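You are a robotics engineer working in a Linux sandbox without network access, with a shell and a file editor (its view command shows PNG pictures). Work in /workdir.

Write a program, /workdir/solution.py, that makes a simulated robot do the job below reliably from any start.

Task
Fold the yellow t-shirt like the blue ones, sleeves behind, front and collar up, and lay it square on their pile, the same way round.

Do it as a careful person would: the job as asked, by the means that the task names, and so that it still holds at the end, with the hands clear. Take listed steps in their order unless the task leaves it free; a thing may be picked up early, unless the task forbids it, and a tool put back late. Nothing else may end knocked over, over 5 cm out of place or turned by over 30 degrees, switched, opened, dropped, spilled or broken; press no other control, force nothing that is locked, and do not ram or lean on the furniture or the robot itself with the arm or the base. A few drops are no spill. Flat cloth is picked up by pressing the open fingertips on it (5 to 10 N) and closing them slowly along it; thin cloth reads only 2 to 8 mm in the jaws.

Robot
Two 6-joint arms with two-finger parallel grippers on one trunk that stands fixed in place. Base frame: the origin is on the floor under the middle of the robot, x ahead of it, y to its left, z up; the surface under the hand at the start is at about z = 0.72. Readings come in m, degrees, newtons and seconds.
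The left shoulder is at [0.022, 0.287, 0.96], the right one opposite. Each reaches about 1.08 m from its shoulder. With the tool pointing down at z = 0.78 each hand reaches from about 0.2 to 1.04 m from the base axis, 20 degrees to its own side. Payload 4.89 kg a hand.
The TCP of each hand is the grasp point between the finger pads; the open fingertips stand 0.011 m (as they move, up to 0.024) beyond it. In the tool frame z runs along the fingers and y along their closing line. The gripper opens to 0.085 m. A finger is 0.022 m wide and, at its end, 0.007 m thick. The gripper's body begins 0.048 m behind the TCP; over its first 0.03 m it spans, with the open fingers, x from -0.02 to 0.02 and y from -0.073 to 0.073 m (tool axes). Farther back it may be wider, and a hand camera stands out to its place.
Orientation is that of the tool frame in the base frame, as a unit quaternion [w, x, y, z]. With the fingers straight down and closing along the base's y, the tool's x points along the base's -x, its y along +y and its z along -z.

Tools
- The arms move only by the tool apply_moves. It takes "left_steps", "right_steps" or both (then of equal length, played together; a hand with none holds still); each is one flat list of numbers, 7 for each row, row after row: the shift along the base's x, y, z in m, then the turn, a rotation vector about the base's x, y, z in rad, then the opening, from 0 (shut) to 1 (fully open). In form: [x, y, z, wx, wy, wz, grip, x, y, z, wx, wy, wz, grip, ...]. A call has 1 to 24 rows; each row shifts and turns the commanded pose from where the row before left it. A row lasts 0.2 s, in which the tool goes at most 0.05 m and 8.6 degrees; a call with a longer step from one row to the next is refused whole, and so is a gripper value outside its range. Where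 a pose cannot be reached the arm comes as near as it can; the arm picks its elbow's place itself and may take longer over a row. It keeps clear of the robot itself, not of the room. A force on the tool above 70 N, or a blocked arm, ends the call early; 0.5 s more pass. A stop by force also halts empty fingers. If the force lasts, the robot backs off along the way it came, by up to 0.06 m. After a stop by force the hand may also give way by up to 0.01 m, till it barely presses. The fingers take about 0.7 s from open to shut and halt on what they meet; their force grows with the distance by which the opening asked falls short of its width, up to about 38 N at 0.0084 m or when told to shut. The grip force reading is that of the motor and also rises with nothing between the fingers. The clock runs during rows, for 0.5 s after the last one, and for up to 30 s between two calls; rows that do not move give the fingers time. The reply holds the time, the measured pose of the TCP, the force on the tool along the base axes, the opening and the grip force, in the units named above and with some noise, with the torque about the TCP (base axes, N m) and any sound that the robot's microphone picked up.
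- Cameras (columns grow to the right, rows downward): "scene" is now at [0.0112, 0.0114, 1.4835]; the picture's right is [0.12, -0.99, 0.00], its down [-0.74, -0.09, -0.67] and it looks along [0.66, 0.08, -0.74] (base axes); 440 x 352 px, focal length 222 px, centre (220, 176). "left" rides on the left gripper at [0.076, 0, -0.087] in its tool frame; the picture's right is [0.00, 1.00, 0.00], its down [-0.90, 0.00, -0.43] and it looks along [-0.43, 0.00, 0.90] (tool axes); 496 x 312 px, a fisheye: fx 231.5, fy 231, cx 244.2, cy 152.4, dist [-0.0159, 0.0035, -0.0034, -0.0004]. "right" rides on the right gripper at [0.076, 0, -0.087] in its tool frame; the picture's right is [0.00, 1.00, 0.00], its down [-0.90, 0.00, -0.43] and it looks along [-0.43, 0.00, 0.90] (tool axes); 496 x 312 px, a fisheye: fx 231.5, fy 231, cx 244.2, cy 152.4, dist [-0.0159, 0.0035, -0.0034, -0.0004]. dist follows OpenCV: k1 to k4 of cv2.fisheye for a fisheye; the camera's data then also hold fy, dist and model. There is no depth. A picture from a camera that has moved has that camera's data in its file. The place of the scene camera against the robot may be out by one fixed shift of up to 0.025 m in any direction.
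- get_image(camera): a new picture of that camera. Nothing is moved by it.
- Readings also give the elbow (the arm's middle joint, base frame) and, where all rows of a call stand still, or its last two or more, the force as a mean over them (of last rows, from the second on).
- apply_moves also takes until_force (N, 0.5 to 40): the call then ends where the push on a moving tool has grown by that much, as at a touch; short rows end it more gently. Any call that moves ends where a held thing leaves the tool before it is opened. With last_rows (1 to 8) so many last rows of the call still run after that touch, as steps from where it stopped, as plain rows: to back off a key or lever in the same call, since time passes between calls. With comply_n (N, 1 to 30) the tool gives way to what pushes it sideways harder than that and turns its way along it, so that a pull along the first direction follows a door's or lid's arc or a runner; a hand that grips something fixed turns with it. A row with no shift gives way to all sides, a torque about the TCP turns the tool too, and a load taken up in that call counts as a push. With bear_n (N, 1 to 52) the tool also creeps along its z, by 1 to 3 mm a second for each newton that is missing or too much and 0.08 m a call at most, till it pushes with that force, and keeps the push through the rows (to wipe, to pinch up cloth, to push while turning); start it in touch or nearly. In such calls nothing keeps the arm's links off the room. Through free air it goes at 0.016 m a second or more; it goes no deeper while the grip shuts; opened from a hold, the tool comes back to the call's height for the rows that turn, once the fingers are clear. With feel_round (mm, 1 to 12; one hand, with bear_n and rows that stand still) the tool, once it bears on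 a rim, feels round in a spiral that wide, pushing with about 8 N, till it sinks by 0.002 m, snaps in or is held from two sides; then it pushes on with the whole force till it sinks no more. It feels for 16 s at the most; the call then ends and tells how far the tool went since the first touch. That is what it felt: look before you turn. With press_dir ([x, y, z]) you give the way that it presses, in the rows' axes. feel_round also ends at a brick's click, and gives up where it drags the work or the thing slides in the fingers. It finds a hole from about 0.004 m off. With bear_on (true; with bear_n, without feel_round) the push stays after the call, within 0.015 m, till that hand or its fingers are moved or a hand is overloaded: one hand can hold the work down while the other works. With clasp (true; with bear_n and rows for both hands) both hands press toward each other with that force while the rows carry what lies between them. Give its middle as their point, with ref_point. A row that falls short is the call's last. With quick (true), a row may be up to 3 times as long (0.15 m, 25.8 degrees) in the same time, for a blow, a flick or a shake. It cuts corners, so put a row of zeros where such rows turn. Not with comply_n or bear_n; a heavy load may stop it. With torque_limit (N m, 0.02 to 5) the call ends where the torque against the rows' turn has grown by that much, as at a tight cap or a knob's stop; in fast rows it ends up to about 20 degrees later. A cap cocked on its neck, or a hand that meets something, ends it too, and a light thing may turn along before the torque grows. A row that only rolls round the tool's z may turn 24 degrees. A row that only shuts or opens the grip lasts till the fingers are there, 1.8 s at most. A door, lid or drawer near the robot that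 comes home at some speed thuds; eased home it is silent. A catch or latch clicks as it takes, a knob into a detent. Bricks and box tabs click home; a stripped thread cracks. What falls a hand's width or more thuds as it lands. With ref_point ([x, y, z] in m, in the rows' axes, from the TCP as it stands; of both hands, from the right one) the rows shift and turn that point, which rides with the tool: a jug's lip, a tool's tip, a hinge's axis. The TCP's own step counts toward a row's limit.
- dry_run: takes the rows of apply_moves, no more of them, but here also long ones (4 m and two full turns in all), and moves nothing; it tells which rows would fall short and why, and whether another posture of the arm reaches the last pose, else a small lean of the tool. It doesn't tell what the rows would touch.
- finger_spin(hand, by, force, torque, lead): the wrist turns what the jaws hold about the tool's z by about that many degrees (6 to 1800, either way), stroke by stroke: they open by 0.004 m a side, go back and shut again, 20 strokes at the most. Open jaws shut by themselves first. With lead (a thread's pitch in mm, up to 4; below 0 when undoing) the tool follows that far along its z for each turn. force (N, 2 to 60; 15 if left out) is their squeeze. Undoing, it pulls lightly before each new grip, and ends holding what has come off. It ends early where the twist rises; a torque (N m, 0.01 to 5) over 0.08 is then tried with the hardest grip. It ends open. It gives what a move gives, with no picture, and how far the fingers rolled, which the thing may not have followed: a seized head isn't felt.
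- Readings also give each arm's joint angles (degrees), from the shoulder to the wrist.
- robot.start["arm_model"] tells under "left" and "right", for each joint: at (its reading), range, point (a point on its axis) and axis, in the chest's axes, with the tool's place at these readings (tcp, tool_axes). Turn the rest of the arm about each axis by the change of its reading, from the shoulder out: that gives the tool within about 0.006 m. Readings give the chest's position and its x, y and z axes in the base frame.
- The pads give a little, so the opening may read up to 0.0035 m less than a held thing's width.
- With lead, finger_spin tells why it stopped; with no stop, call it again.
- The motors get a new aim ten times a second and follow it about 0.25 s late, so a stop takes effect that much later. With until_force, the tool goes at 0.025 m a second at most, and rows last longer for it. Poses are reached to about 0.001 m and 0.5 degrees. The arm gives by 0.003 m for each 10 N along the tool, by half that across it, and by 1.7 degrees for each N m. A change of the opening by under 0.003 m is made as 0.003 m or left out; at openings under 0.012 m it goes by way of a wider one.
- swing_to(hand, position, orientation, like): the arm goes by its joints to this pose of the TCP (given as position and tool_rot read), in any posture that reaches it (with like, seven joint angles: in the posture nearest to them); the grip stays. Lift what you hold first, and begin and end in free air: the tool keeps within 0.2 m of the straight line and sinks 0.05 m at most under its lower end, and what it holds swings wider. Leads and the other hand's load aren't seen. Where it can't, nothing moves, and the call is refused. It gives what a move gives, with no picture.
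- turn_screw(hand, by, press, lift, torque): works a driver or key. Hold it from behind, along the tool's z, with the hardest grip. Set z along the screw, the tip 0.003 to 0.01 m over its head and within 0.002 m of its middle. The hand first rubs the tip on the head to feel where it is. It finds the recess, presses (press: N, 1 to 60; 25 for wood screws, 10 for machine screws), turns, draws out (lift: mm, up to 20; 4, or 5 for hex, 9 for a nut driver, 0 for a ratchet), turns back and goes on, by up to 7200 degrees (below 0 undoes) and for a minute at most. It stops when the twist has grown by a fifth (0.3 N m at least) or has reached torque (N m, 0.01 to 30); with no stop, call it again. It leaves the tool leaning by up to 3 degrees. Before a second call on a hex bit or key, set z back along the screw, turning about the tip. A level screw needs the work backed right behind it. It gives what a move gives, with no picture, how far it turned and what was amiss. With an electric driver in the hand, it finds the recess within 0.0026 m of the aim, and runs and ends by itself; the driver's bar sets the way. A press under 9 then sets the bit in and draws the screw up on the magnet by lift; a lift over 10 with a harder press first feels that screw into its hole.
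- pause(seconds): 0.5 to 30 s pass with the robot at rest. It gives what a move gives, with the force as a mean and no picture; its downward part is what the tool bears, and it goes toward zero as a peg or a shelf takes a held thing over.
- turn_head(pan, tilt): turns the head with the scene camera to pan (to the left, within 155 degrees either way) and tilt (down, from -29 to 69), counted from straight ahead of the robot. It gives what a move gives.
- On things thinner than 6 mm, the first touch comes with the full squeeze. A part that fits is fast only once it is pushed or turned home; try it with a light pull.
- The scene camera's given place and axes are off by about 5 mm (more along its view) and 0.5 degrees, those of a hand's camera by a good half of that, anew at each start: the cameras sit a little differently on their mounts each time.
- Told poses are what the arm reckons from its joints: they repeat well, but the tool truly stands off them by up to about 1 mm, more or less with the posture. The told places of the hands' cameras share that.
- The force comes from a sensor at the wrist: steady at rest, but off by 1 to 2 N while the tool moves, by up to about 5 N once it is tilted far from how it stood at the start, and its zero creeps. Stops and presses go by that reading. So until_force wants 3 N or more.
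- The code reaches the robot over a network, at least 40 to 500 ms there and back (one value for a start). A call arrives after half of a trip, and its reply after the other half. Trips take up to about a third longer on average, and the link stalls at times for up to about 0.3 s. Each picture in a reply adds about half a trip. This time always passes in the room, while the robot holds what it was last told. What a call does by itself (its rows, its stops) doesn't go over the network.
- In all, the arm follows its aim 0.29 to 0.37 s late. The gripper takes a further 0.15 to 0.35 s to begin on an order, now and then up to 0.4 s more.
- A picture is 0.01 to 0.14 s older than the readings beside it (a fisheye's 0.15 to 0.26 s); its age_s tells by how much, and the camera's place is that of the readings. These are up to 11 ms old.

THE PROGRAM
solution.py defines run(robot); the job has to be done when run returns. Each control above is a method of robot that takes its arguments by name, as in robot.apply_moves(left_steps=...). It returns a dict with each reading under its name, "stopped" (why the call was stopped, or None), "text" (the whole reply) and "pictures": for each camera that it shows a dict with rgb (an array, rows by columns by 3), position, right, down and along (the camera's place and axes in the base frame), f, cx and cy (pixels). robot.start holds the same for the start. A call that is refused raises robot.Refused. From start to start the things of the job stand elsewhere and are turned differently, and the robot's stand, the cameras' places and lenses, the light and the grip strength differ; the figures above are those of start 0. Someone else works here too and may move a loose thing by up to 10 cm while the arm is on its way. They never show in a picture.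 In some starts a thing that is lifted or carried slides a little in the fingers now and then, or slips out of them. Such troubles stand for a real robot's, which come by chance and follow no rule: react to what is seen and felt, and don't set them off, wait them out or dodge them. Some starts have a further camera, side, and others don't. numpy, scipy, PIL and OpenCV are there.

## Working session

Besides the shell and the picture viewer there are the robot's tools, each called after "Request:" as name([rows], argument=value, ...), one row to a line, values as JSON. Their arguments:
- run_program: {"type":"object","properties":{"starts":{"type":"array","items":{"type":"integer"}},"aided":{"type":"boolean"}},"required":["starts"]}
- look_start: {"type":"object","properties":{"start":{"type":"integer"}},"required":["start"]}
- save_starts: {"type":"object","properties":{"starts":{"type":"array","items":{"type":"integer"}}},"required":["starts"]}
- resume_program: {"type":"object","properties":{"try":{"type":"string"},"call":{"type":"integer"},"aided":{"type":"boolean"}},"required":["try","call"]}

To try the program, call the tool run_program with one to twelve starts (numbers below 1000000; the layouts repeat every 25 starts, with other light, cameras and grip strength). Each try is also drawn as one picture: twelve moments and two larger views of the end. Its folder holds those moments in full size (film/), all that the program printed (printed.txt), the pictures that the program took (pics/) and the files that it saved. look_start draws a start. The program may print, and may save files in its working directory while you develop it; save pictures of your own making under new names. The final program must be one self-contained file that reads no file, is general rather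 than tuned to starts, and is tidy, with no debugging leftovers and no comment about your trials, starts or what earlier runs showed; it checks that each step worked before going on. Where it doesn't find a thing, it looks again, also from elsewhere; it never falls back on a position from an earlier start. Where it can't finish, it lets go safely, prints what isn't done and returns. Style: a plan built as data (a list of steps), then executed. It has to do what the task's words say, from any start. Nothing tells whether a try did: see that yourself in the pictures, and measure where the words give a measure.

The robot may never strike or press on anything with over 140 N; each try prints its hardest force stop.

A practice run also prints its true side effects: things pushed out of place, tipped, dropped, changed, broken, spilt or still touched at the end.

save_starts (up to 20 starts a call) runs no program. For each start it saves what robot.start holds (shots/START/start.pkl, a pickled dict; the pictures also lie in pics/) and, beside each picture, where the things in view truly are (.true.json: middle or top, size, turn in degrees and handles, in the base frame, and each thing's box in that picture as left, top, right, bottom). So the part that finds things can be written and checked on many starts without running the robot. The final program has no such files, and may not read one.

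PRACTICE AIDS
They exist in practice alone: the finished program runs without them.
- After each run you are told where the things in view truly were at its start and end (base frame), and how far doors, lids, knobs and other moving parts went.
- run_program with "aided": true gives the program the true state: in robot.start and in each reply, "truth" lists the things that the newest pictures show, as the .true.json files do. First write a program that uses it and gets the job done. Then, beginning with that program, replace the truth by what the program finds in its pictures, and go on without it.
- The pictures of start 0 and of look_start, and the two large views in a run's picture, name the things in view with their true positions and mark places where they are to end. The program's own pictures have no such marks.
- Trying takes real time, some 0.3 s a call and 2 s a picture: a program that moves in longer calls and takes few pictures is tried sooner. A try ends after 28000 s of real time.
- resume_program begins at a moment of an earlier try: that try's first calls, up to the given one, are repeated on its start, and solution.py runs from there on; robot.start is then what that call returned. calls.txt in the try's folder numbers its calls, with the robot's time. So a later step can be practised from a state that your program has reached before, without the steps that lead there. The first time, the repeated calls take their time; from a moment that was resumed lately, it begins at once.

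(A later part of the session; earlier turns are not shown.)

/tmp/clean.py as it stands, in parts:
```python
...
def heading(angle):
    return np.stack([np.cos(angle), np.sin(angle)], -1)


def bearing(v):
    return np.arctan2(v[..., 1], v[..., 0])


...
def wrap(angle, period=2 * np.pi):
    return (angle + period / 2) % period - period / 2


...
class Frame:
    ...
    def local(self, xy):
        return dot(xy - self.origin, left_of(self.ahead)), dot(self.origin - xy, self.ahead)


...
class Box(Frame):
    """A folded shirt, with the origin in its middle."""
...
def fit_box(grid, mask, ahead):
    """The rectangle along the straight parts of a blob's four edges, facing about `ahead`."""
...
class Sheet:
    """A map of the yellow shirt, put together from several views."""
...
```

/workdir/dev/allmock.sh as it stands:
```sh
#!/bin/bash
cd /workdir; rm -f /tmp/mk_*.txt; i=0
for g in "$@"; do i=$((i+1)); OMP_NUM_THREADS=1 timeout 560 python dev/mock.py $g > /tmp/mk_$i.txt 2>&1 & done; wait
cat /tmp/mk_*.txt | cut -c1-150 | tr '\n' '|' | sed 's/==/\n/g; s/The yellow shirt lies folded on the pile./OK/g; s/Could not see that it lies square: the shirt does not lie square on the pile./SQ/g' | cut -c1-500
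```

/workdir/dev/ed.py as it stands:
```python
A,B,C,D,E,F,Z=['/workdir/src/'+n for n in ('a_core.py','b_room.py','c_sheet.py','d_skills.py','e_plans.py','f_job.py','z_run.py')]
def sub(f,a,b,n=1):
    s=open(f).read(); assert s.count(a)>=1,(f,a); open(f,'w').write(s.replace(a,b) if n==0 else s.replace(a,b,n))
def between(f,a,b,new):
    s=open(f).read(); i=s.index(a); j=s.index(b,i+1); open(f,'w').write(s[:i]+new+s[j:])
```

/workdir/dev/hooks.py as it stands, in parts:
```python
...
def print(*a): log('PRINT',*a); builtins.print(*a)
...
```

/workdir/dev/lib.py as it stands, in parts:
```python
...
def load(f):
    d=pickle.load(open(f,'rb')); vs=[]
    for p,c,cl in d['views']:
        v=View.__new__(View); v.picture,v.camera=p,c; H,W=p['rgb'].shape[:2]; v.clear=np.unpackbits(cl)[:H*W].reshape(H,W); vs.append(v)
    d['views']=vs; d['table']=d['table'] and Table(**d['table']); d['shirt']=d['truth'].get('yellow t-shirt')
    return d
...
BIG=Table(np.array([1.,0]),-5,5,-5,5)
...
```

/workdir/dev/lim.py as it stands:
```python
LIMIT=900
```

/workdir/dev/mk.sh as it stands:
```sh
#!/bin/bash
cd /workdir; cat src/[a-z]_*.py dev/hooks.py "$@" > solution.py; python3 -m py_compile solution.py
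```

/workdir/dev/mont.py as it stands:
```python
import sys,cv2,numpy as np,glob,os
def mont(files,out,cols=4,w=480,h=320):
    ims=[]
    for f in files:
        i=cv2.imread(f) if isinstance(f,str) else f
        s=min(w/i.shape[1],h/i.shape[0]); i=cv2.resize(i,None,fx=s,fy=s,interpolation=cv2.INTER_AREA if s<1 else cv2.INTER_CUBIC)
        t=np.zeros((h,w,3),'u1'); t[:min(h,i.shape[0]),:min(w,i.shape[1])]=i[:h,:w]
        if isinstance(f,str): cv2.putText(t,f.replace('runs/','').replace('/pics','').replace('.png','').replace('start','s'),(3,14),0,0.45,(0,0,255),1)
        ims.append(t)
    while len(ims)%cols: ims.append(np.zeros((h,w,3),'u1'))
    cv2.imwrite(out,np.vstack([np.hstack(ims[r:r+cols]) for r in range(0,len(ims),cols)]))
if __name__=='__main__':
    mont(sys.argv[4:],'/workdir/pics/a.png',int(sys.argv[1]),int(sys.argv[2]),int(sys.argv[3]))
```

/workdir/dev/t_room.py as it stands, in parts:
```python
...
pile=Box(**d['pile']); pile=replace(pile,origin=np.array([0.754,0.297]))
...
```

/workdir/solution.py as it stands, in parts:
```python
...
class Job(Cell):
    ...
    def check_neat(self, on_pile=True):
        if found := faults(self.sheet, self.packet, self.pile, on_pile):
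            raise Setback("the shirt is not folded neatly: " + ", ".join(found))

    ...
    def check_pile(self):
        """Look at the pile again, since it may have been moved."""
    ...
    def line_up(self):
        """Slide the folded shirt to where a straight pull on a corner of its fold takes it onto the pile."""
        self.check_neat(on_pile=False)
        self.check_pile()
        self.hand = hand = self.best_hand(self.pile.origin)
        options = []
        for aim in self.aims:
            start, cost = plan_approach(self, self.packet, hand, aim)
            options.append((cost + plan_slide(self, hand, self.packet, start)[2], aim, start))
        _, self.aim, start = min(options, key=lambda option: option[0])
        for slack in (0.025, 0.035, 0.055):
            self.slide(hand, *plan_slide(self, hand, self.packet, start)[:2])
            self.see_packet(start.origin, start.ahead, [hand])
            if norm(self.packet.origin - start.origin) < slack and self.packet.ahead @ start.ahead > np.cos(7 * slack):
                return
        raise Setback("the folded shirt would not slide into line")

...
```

Request:
run_program(starts=[1062,1087,1112,1137,1162,1187,1212,1237], aided=true)

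```text
start 1062: the program ran to its end; ended at 328 s after 143 calls; force stops 0; side effects: none; picture: runs/050_start1062/film.png
truly, at the start (base frame, m): yellow t-shirt middle [0.491, 0.451, 0.745], its own corners (two of the hem, then the upper outer ends) [[0.466, 0.389, 0.722], [0.513, 0.44, 0.747], [0.408, 0.462, 0.721], [0.553, 0.402, 0.721]], the middle of its top edge [0.451, 0.545, 0.721], 21% lying open; folded blue t-shirt middle [0.756, 0.297, 0.751], turned -61.0 degrees; folded blue t-shirt middle [0.752, 0.299, 0.73], turned -64.0 degrees
truly, at the end (base frame, m): yellow t-shirt middle [0.74, 0.29, 0.774], its own corners (two of the hem, then the upper outer ends) [[0.804, 0.367, 0.766], [0.82, 0.308, 0.77], [0.745, 0.329, 0.774], [0.732, 0.278, 0.771]], the middle of its top edge [0.849, 0.348, 0.763], 28% lying open; folded blue t-shirt middle [0.762, 0.294, 0.751], turned -57.0 degrees; folded blue t-shirt middle [0.766, 0.295, 0.73], turned -61.0 degrees
push back begins at 290 s
The yellow shirt lies folded on the pile.
t 328 calls 143

start 1087: the program ran to its end; ended at 404 s after 160 calls; force stops 0; side effects: tee pile was pushed out of place; picture: runs/050_start1087/film.png
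truly, at the start (base frame, m): yellow t-shirt middle [0.491, 0.451, 0.745], its own corners (two of the hem, then the upper outer ends) [[0.466, 0.389, 0.722], [0.513, 0.44, 0.747], [0.408, 0.462, 0.721], [0.553, 0.402, 0.721]], the middle of its top edge [0.451, 0.545, 0.721], 21% lying open; folded blue t-shirt middle [0.756, 0.297, 0.751], turned -61.0 degrees; folded blue t-shirt middle [0.752, 0.299, 0.73], turned -64.0 degrees
truly, at the end (base frame, m): yellow t-shirt middle [0.878, 0.035, 0.771], its own corners (two of the hem, then the upper outer ends) [[0.923, 0.184, 0.725], [0.954, 0.033, 0.769], [0.878, 0.036, 0.771], [0.885, -0.01, 0.769]], the middle of its top edge [0.996, 0.065, 0.763], 33% lying open; folded blue t-shirt middle [0.887, 0.05, 0.751], turned -62.0 degrees; folded blue t-shirt middle [0.882, 0.051, 0.73], turned -65.0 degrees
Could not see that it lies square: the shirt does not lie square on the pile.
would reject at 366 s: ['its collar does not show in the middle']
Could not see that it lies square: the shirt does not lie square on the pile.
time limit
t 403 calls 160

start 1112: the program ran to its end; ended at 401 s after 149 calls; force stops 0; side effects: tee pile was pushed out of place; child tee is still touched; picture: runs/050_start1112/film.png
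truly, at the start (base frame, m): yellow t-shirt middle [0.491, 0.451, 0.745], its own corners (two of the hem, then the upper outer ends) [[0.466, 0.389, 0.722], [0.513, 0.44, 0.747], [0.408, 0.462, 0.721], [0.553, 0.402, 0.721]], the middle of its top edge [0.451, 0.545, 0.721], 21% lying open; folded blue t-shirt middle [0.756, 0.297, 0.751], turned -61.0 degrees; folded blue t-shirt middle [0.752, 0.299, 0.73], turned -64.0 degrees
truly, at the end (base frame, m): yellow t-shirt middle [0.619, 0.448, 0.734], its own corners (two of the hem, then the upper outer ends) [[0.6, 0.666, 0.722], [0.653, 0.489, 0.722], [0.607, 0.229, 0.73], [0.529, 0.423, 0.727]], the middle of its top edge [0.576, 0.325, 0.722], 43% lying open; folded blue t-shirt middle [0.868, 0.081, 0.73], turned -64.0 degrees; folded blue t-shirt middle [0.876, 0.07, 0.751], turned -62.0 degrees
time limit
t 401 calls 149

start 1137: the program ran to its end; ended at 404 s after 163 calls; force stops 0; side effects: tee pile was pushed out of place; picture: runs/050_start1137/film.png
truly, at the start (base frame, m): yellow t-shirt middle [0.491, 0.451, 0.745], its own corners (two of the hem, then the upper outer ends) [[0.466, 0.389, 0.722], [0.513, 0.44, 0.747], [0.408, 0.462, 0.721], [0.553, 0.402, 0.721]], the middle of its top edge [0.451, 0.545, 0.721], 21% lying open
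truly, at the end (base frame, m): yellow t-shirt middle [0.667, 0.393, 0.726], its own corners (two of the hem, then the upper outer ends) [[0.916, 0.45, 0.731], [0.862, 0.274, 0.733], [0.55, 0.382, 0.744], [0.574, 0.558, 0.734]], the middle of its top edge [0.468, 0.424, 0.722], 72% lying open; folded blue t-shirt middle [0.889, 0.049, 0.751], turned -61.0 degrees; folded blue t-shirt middle [0.887, 0.048, 0.73], turned -64.0 degrees
Could not fold the first sleeve behind: the cloth slipped out of the fingers.
Could not spread the shirt out: the fingers caught no cloth.
time limit
t 404 calls 163

start 1162: the program ran to its end; ended at 383 s after 158 calls; force stops 0; side effects: none; picture: runs/050_start1162/film.png
truly, at the start (base frame, m): yellow t-shirt middle [0.49, 0.452, 0.745], its own corners (two of the hem, then the upper outer ends) [[0.466, 0.389, 0.722], [0.513, 0.441, 0.747], [0.408, 0.462, 0.721], [0.553, 0.402, 0.721]], the middle of its top edge [0.451, 0.545, 0.721], 21% lying open; folded blue t-shirt middle [0.756, 0.298, 0.751], turned -61.0 degrees; folded blue t-shirt middle [0.752, 0.299, 0.73], turned -64.0 degrees
truly, at the end (base frame, m): yellow t-shirt middle [0.731, 0.305, 0.771], its own corners (two of the hem, then the upper outer ends) [[0.777, 0.433, 0.762], [0.821, 0.272, 0.775], [0.729, 0.351, 0.779], [0.735, 0.336, 0.767]], the middle of its top edge [0.829, 0.368, 0.763], 29% lying open; folded blue t-shirt middle [0.755, 0.295, 0.751], turned -56.0 degrees; folded blue t-shirt middle [0.756, 0.294, 0.73], turned -60.0 degrees
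Could not see that it lies square: the shirt does not lie square on the pile.
push back begins at 340 s
The yellow shirt lies folded on the pile.
t 382 calls 158

start 1187: the program ran to its end; ended at 304 s after 133 calls; force stops 0; side effects: none; picture: runs/050_start1187/film.png
truly, at the start (base frame, m): yellow t-shirt middle [0.491, 0.451, 0.745], its own corners (two of the hem, then the upper outer ends) [[0.466, 0.389, 0.722], [0.513, 0.44, 0.747], [0.408, 0.462, 0.721], [0.553, 0.402, 0.721]], the middle of its top edge [0.451, 0.545, 0.721], 21% lying open
truly, at the end (base frame, m): yellow t-shirt middle [0.736, 0.306, 0.773], its own corners (two of the hem, then the upper outer ends) [[0.793, 0.399, 0.767], [0.827, 0.293, 0.768], [0.746, 0.315, 0.78], [0.734, 0.352, 0.774]], the middle of its top edge [0.843, 0.362, 0.763], 30% lying open; folded blue t-shirt middle [0.765, 0.3, 0.751], turned -57.0 degrees; folded blue t-shirt middle [0.764, 0.298, 0.73], turned -60.0 degrees
push back begins at 266 s
The yellow shirt lies folded on the pile.
t 304 calls 133

start 1212: the program ran to its end; ended at 386 s after 168 calls; force stops 0; side effects: none; picture: runs/050_start1212/film.png
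truly, at the start (base frame, m): yellow t-shirt middle [0.49, 0.452, 0.745], its own corners (two of the hem, then the upper outer ends) [[0.466, 0.389, 0.722], [0.513, 0.441, 0.747], [0.408, 0.462, 0.721], [0.553, 0.402, 0.721]], the middle of its top edge [0.451, 0.545, 0.721], 21% lying open; folded blue t-shirt middle [0.756, 0.298, 0.751], turned -61.0 degrees; folded blue t-shirt middle [0.752, 0.299, 0.73], turned -64.0 degrees
truly, at the end (base frame, m): yellow t-shirt middle [0.738, 0.31, 0.773], its own corners (two of the hem, then the upper outer ends) [[0.795, 0.412, 0.769], [0.808, 0.33, 0.772], [0.837, 0.283, 0.776], [0.735, 0.328, 0.767]], the middle of its top edge [0.833, 0.368, 0.763], 29% lying open; folded blue t-shirt middle [0.761, 0.298, 0.751], turned -58.0 degrees; folded blue t-shirt middle [0.764, 0.299, 0.73], turned -61.0 degrees
Could not see that it lies square: the shirt does not lie square on the pile.
push back begins at 347 s
The yellow shirt lies folded on the pile.
t 385 calls 168

start 1237: the program ran to its end; ended at 317 s after 142 calls; force stops 0; side effects: none; picture: runs/050_start1237/film.png
truly, at the start (base frame, m): yellow t-shirt middle [0.49, 0.452, 0.745], its own corners (two of the hem, then the upper outer ends) [[0.466, 0.389, 0.722], [0.513, 0.441, 0.747], [0.408, 0.462, 0.721], [0.553, 0.402, 0.721]], the middle of its top edge [0.451, 0.545, 0.721], 21% lying open
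truly, at the end (base frame, m): yellow t-shirt middle [0.748, 0.294, 0.773], its own corners (two of the hem, then the upper outer ends) [[0.779, 0.433, 0.762], [0.82, 0.312, 0.772], [0.753, 0.298, 0.778], [0.733, 0.341, 0.767]], the middle of its top edge [0.855, 0.352, 0.763], 32% lying open; folded blue t-shirt middle [0.763, 0.299, 0.751], turned -58.0 degrees; folded blue t-shirt middle [0.761, 0.297, 0.73], turned -60.0 degrees
push back begins at 280 s
The yellow shirt lies folded on the pile.
t 317 calls 142
```

```bash
cd /workdir; cat src/*.py > solution.py; python3 -m py_compile solution.py; python3 dev/t_end.py 050_start1062 0.762 0.294 -57 050_start1162 0.755 0.295 -56 050_start1187 0.765 0.3 -57 050_start1212 0.761 0.298 -58 050_start1237 0.763 0.299 -58 050_start1087 0.887 0.05 -62; grep -h "PACKET\|push_pile B" runs/050_start1187/log.txt | tail -9
```

```text
050_start1062 size 186x235 turn -3.7 edges [14. -1. -3. 12.] out 7 fill 0.91 collar x -6 []
050_start1162 size 192x224 turn -2.3 edges [ 27. -13. -10.   5.] out 7 fill 0.92 collar x 3 []
050_start1187 size 193x241 turn -4.6 edges [ 37. -11.  -8.  18.] out 11 fill 0.92 collar x 2 []
050_start1212 size 196x222 turn -3.5 edges [ 32. -11.  -9.   5.] out 4 fill 0.93 collar x -3 []
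050_start1237 size 204x229 turn -5.1 edges [19.  4. -7.  9.] out 3 fill 0.92 collar x 0 []
050_start1087 size 229x226 turn -3.9 edges [30. 15. -1.  2.] out 6 fill 0.88 collar x -36 ['its size is off', 'it is not square', 'its collar does not show in the middle']
  PACKET B([1.029 0.356],42.0,0.190x0.241,h0.000)
  PACKET B([0.878 0.054],23.7,0.196x0.239,h0.000)
> [116 266s] push_pile B([0.753 0.299],28.5,0.190x0.229,h0.042) 
  PACKET B([0.828 0.148],24.5,0.195x0.241,h0.000)
> [121 279s] push_pile B([0.753 0.299],28.5,0.190x0.229,h0.042) 
  PACKET B([0.787 0.251],25.2,0.193x0.242,h0.000)
> [126 291s] push_pile B([0.753 0.299],28.5,0.190x0.229,h0.042) 
  PACKET B([0.748 0.309],28.0,0.194x0.241,h0.000)
  PACKET B([0.748 0.309],27.8,0.194x0.241,h0.000)
```

View /workdir/pics/a.png

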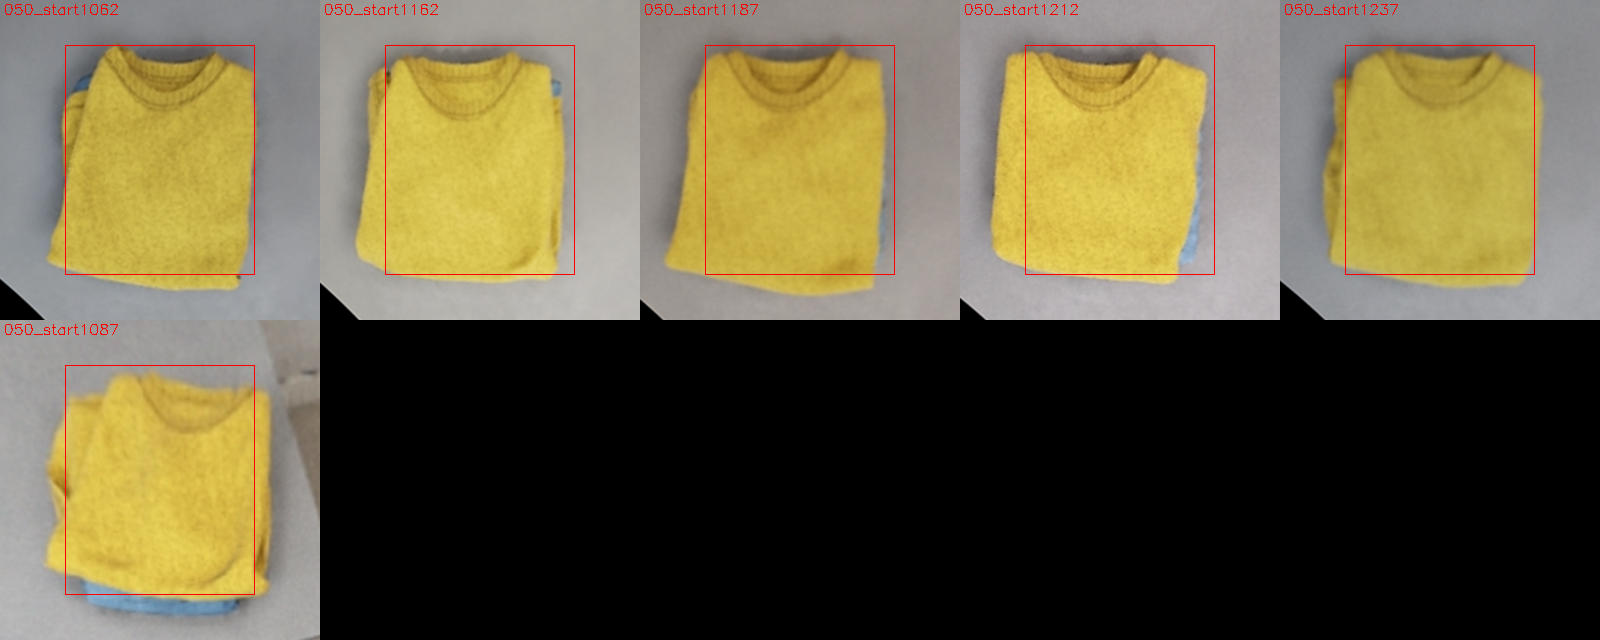

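```bash
cd /workdir; cat > /tmp/t3.py <<'EOF'
exec(open('/workdir/dev/lib.py').read())
for s in (1062,1162,1187,1212,1237):
    print('==',s)
    for f in sorted(glob.glob(f'runs/050_start{s}/v*.pkl'))[-5:]:
        d=load(f); t=d['truth']; b=t['pile0.75']; y=t['yellow t-shirt']; lo=t['pile0.73']
        m=Box(np.array(b['centre'][:2]),heading(np.radians(b['yaw']+90)),0.189,0.229)
        sh=Sheet(d['views'],m.origin,BIG,0.05); X,Y=m.local(sh.outline); bx=fit_box(sh.grid,sh.mask,m.ahead)
        print(d['tag'],'yellow mid x %.0f y %.0f'%tuple(1e3*np.array(m.local(np.array(y['centre'][:2])))),'lower x %.0f'%(1e3*m.local(np.array(lo['centre'][:2]))[0]),'edges',np.round(np.array([X.max()-.0945,-X.min()-.0945,-Y.min()-.1145,Y.max()-.1145])*1e3),'turn %.1f'%np.degrees(wrap(bearing(bx.ahead)-bearing(m.ahead))),'believed pile x %.0f'%(1e3*m.local(d['pile']['origin'])[0]))
EOF
python3 /tmp/t3.py; grep -h "put_pile_back.*push_pile [lr]\|wrapped/move_pile/push_pile [lr]" runs/050_start1187/log.txt runs/050_start1212/log.txt| cut -c1-120
```

```text
== 1062
check_stack yellow mid x 3 y 20 lower x 7 edges [ 7.  6. -2. 14.] turn -3.5 believed pile x 2
follow_stack yellow mid x 5 y 20 lower x 1 edges [ 9.  2. -3. 12.] turn -3.5 believed pile x 4
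follow_stack yellow mid x 8 y 20 lower x 2 edges [13. -1. -2. 12.] turn -3.8 believed pile x 4
follow_stack yellow mid x 9 y 21 lower x -1 edges [14. -1. -2. 12.] turn -3.6 believed pile x 4
check_stack yellow mid x 9 y 21 lower x -1 edges [14. -1. -3. 12.] turn -3.7 believed pile x 2
== 1162
check_stack yellow mid x 8 y 14 lower x 5 edges [ 23.  -5. -12.   2.] turn -1.2 believed pile x 5
follow_stack yellow mid x 14 y 14 lower x 1 edges [ 24.  -7. -11.   4.] turn -0.1 believed pile x 4
follow_stack yellow mid x 18 y 15 lower x 1 edges [ 25. -10. -11.   5.] turn -2.3 believed pile x 3
follow_stack yellow mid x 22 y 14 lower x -1 edges [ 25. -13. -10.   5.] turn -2.7 believed pile x 5
check_stack yellow mid x 22 y 14 lower x -1 edges [ 27. -13. -10.   5.] turn -2.3 believed pile x 14
== 1187
check_stack yellow mid x 13 y 19 lower x 4 edges [26. -4. -6. 15.] turn -4.0 believed pile x 6
follow_stack yellow mid x 17 y 21 lower x 0 edges [34. -9. -8. 17.] turn -4.6 believed pile x 4
follow_stack yellow mid x 21 y 22 lower x 0 edges [ 39. -12.  -7.  17.] turn -5.1 believed pile x 7
follow_stack yellow mid x 21 y 21 lower x -1 edges [ 38. -12.  -8.  18.] turn -4.9 believed pile x 6
check_stack yellow mid x 21 y 21 lower x -1 edges [ 37. -11.  -8.  18.] turn -4.6 believed pile x 17
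== 1212
check_stack yellow mid x 9 y 12 lower x 4 edges [19.  4. -6.  3.] turn -1.1 believed pile x 6
follow_stack yellow mid x 13 y 12 lower x 1 edges [22. -1. -5.  4.] turn -2.7 believed pile x 4
follow_stack yellow mid x 20 y 13 lower x 1 edges [30. -9. -8.  5.] turn -3.3 believed pile x 4
follow_stack yellow mid x 22 y 13 lower x -1 edges [ 32. -11.  -9.   6.] turn -3.7 believed pile x 6
check_stack yellow mid x 22 y 13 lower x -1 edges [ 32. -11.  -9.   5.] turn -3.5 believed pile x 24
== 1237
check_stack yellow mid x -1 y 15 lower x 6 edges [ 17.   8. -10.   9.] turn -3.4 believed pile x 6
follow_stack yellow mid x 2 y 15 lower x 1 edges [18.  4. -7.  8.] turn -5.1 believed pile x 4
follow_stack yellow mid x 3 y 15 lower x 0 edges [19.  4. -6.  9.] turn -5.4 believed pile x 7
follow_stack yellow mid x 4 y 15 lower x -1 edges [19.  4. -7.  9.] turn -5.1 believed pile x 7
check_stack yellow mid x 4 y 15 lower x -1 edges [19.  4. -7.  9.] turn -5.1 believed pile x 6
  118 274.2 put_pile_back/move_pile/push_pile r[0.898 0.05  0.75 ] F[ 0.7 -0.7  1. ] o45.2 
  119 275.8 put_pile_back/move_pile/push_pile r[0.909 0.022 0.877] F[0.4 0.2 0.1] o45.2 
  123 286.4 put_pile_back/move_pile/push_pile r[0.854 0.147 0.751] F[ 1.2 -1.9  3.1] o45.6 
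  124 288.1 put_pile_back/move_pile/push_pile r[0.863 0.12  0.876] F[-0.1  0.  -0.2] o45.2 
  128 297.4 put_pile_back/move_pile/push_pile l[0.829 0.215 0.747] F[ 0.4 -0.2 -0.3] o45.2 
  129 299.0 put_pile_back/move_pile/push_pile l[0.844 0.188 0.875] F[-0.8  0.6 -0.1] o45.2 
  153 354.6 put_pile_back/move_pile/push_pile r[0.898 0.05  0.75 ] F[ 1.1 -2.   1.5] o45.6 
  154 356.4 put_pile_back/move_pile/push_pile r[0.909 0.024 0.877] F[ 0.7  0.3 -0.5] o45.6 
  158 367.5 put_pile_back/move_pile/push_pile r[0.843 0.145 0.75 ] F[ 0.3 -0.6 -1.2] o45.2 
  159 369.2 put_pile_back/move_pile/push_pile r[0.854 0.117 0.876] F[ 0.4 -0.3 -0.8] o45.2 
  163 378.6 put_pile_back/move_pile/push_pile l[0.817 0.21  0.747] F[0.3 0.1 0.7] o45.6 
  164 380.2 put_pile_back/move_pile/push_pile l[0.829 0.183 0.874] F[-0.1  0.5  0.8] o45.6 
```

```bash
cd /workdir; python3 - <<'EOF'
exec(open('dev/ed.py').read())
sub(F,'''        self.check_neat(on_pile=False)
        self.check_pile()
''','''        self.check_neat(on_pile=False)
        self.check_pile()
        if self.pile_home:  # aim a little back, for a shirt creeps ahead on a pile that is pushed
            self.pile = replace(self.pile, origin=self.pile.origin - 0.04 * (self.pile_home.origin - self.pile.origin))
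''')
EOF
dev/mk.sh dev/lim.py; timeout 150 dev/allmock.sh "12 3" "10 21"; echo; cat src/*.py > solution.py; python3 -m py_compile solution.py; mkdir -p bak/src_final; cp src/*.py bak/src_final/
python3 - <<'EOF'
import ast,re,collections
s=open('/workdir/solution.py').read(); t=ast.parse(s)
names=collections.Counter(re.findall(r'[A-Za-z_]\w*',s))
defs=[n.name for n in ast.walk(t) if isinstance(n,(ast.FunctionDef,ast.ClassDef))]+[x.id for n in t.body if isinstance(n,ast.Assign) for tg in n.targets for x in ast.walk(tg) if isinstance(x,ast.Name)]
print('unused',[d for d in defs if names[d]<2 and not d.startswith('__')])
ns={}; exec(compile(s,'solution.py','exec'),ns); print([st.name for st in ns['PLAN']], ns['PATIENCE'])
EOF
grep -nE "open\(|truth|pickle|runs/|import |[Ss]tart [0-9]|print\(" solution.py; head -24 solution.py; diff -r bak/src_047 src; wc -l solution.py; md5sum solution.py
```

```text
 start 12|SQ|OK|t 347 calls 162|cpu 17|
 start 3|SQ|OK|t 259 calls 120|cpu 15|
 start 10|SQ|OK|t 262 calls 123|cpu 14|
 start 21|SQ|OK|t 247 calls 112|cpu 12|

unused []
['find the shirt and the pile', 'make room if need be', 'spread the shirt out', 'fold the first sleeve behind', 'fold the second sleeve behind', 'fold the hem up', 'turn the shirt front up', 'line it up beside the pile', 'draw it onto the pile', 'see that it lies square', 'leave the pile in its place'] 2400
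6:from contextlib import suppress
7:from dataclasses import dataclass, replace
8:from functools import lru_cache
9:from typing import Callable
11:import cv2
12:import numpy as np
13:from scipy import ndimage
14:from scipy.spatial.transform import Rotation
1942:            print(f"Could not {step.name}: {setback}.")
1946:        print("Not done: " + "; ".join(names[index:]) + ".")
1948:        print("The yellow shirt lies folded on the pile.")
"""Fold the yellow t-shirt like the blue ones and lay it square on their pile.

The shirt is drawn out of its heap, laid flat face down, folded (sides, then hem), turned over,
lined up beside the pile and drawn onto it by a corner. Lengths are in metres, angles in radians.
"""
from contextlib import suppress
from dataclasses import dataclass, replace
from functools import lru_cache
from typing import Callable

import cv2
import numpy as np
from scipy import ndimage
from scipy.spatial.transform import Rotation

HANDS = ("left", "right")
SIDE = {"left": 1.0, "right": -1.0}
OTHER = {"left": "right", "right": "left"}
TABLE_Z = 0.72
FULL_OPEN = 0.085


class Setback(Exception):
    """A step did not have the effect that it was meant to have."""
diff -r bak/src_047/d_skills.py src/d_skills.py
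401,406c401,402
<     def push_pile(self, shift):
<         """Push the pile so far to its left, by its lowest shirt, which carries the others along."""
<         pile, way = self.pile, np.sign(shift) * left_of(self.pile.ahead)
<         begin = pile.origin - (pile.width / 2 + 0.009) * way
<         hand = self.best_hand(begin, begin + abs(shift) * way)
<         yaw = easy_yaw(hand, begin, pile.ahead)
---
>     def push_pile(self, goal):
>         """Push the pile one short stroke toward a frame, by the side of its lowest shirt, which carries the others along.
408,410c404,410
<         def pushing(along, height):
<             xy = begin + along * way
<             return touching(xy, height, yaw, within_reach(hand, Pose(at(xy, 0.0), yaw, 0.25 * way, 0.0)).tilt, 0.055)
---
>         The fingers lean back from the upper shirts, and steer by turning and by standing off the middle."""
>         pile = self.pile
>         x, y = pile.local(goal.origin)
>         inward, stroke = np.copysign(1, x) * left_of(pile.ahead), np.clip(abs(x), 0.03, 0.1)
>         way, lean = inward - np.clip(y / max(abs(x), stroke), -0.35, 0.35) * pile.ahead, 0.28 * inward
>         curve = np.clip(wrap(bearing(goal.ahead) - bearing(pile.ahead)) / stroke, -2.5, 2.5)
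>         arm = -(pile.width / 2 + 0.009) * way - 0.008 * curve * left_of(inward)
412,416c412,427
<         self.travel({hand: pushing(-0.03, 0.11), OTHER[hand]: resting_pose(OTHER[hand], begin)},
<                     after=[{}, {hand: vars(pushing(-0.03, 0.006)), "step": 0.03}])
<         self.arms.move(*({hand: vars(pushing(along, 0.006))} for along in np.linspace(0, abs(shift), 8)), step=0.02)
<         self.pending = [{hand: vars(pushing(abs(shift) - 0.025, height))} for height in (0.008, 0.13)]
<         self.pile = replace(pile, origin=pile.place(shift, 0))
---
>         def pushing(hand, along, height=0.002):
>             turn = curve * over(along, 0)
>             xy = pile.origin + along * way + norm(arm) * heading(bearing(arm) + turn)
>             yaw = easy_yaw(hand, pile.origin + arm, pile.ahead) + turn
>             tilt = within_reach(hand, Pose(at(xy, 0.0), yaw, lean, 0.0)).tilt
>             return touching(xy + 0.08 * (tilt @ pile.ahead) * pile.ahead, height, yaw, tilt, 0.045)
> 
>         hand = min(HANDS, key=lambda hand: sum(effort(hand, pose.position[:2]) + 10 * over((lean - pose.tilt) @ inward, 0)
>                                                for pose in (pushing(hand, 0.0), pushing(hand, stroke))))
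>         self.travel({hand: pushing(hand, -0.035, 0.12), OTHER[hand]: resting_pose(OTHER[hand], pile.origin + arm)},
>                     after=[{}, {hand: vars(pushing(hand, -0.035, 0.01)), "step": 0.03}])
>         self.arms.move(*({hand: vars(pushing(hand, along))} for along in np.linspace(-0.02, stroke, 7)), step=0.02)
>         self.pile = replace(pile, origin=pile.origin + stroke * way, ahead=heading(bearing(pile.ahead) + curve * stroke))
>         self.pending = [{hand: vars(pushing(hand, stroke - 0.03, 0.13))}]
>         with suppress(Setback):
>             self.arms.move({hand: vars(pushing(hand, stroke - 0.03, 0.006))}, *self.pending)
diff -r bak/src_047/e_plans.py src/e_plans.py
134c134
<              "its collar does not show in the middle": not face_up(collar) or abs(x) > 0.026 or y > -0.06}
---
>              "its collar does not show in the middle": not face_up(collar) or abs(x) > 0.021 or y > -0.06}
diff -r bak/src_047/f_job.py src/f_job.py
4c4
< PATIENCE = 1000
---
> PATIENCE = 2400
76,78c76,77
<             self.pile_home = self.pile.origin
<             self.push_pile(shift)
<             self.check_pile()
---
>             self.pile_home = self.pile
>             self.move_pile(Frame(self.pile.place(shift, 0), self.pile.ahead), self.check_pile)
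80a80,88
>     def move_pile(self, goal, find_anew):
>         """Push the pile to a frame, finding it anew after each stroke."""
>         for _ in range(10):
>             if norm(self.pile.origin - goal.origin) < 0.025 and self.pile.ahead @ goal.ahead > np.cos(0.25):
>                 return
>             self.push_pile(goal)
>             find_anew()
>         raise Setback("the pile would not go to its place")
> 
287a296,297
>         if self.pile_home:  # aim a little back, for a shirt creeps ahead on a pile that is pushed
>             self.pile = replace(self.pile, origin=self.pile.origin - 0.04 * (self.pile_home.origin - self.pile.origin))
342a353,357
>     def follow_stack(self):
>         """Find the pile by the shirt that lies on it."""
>         self.see_packet(self.pile.origin, self.pile.ahead, [self.hand], self.pile.height)
>         self.pile = replace(self.pile, origin=self.packet.origin, ahead=self.packet.ahead)
> 
344,351c359,361
<         for _ in range(3):
<             if self.pile_home is None or abs(shift := self.pile.local(self.pile_home)[0]) < 0.02:
<                 return
<             self.push_pile(shift)
<             self.see_packet(self.pile.origin, self.pile.ahead, [self.hand], self.pile.height)
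<             self.pile = replace(self.pile, origin=self.packet.origin, ahead=self.packet.ahead)
<             self.check_neat()
<         raise Setback("the pile would not go back to its place")
---
>         if self.pile_home:
>             self.move_pile(self.pile_home, self.follow_stack)
>             self.check_stack()
1948 solution.py
e4f80167c18945afeff9a5708dc203b5  solution.py
```

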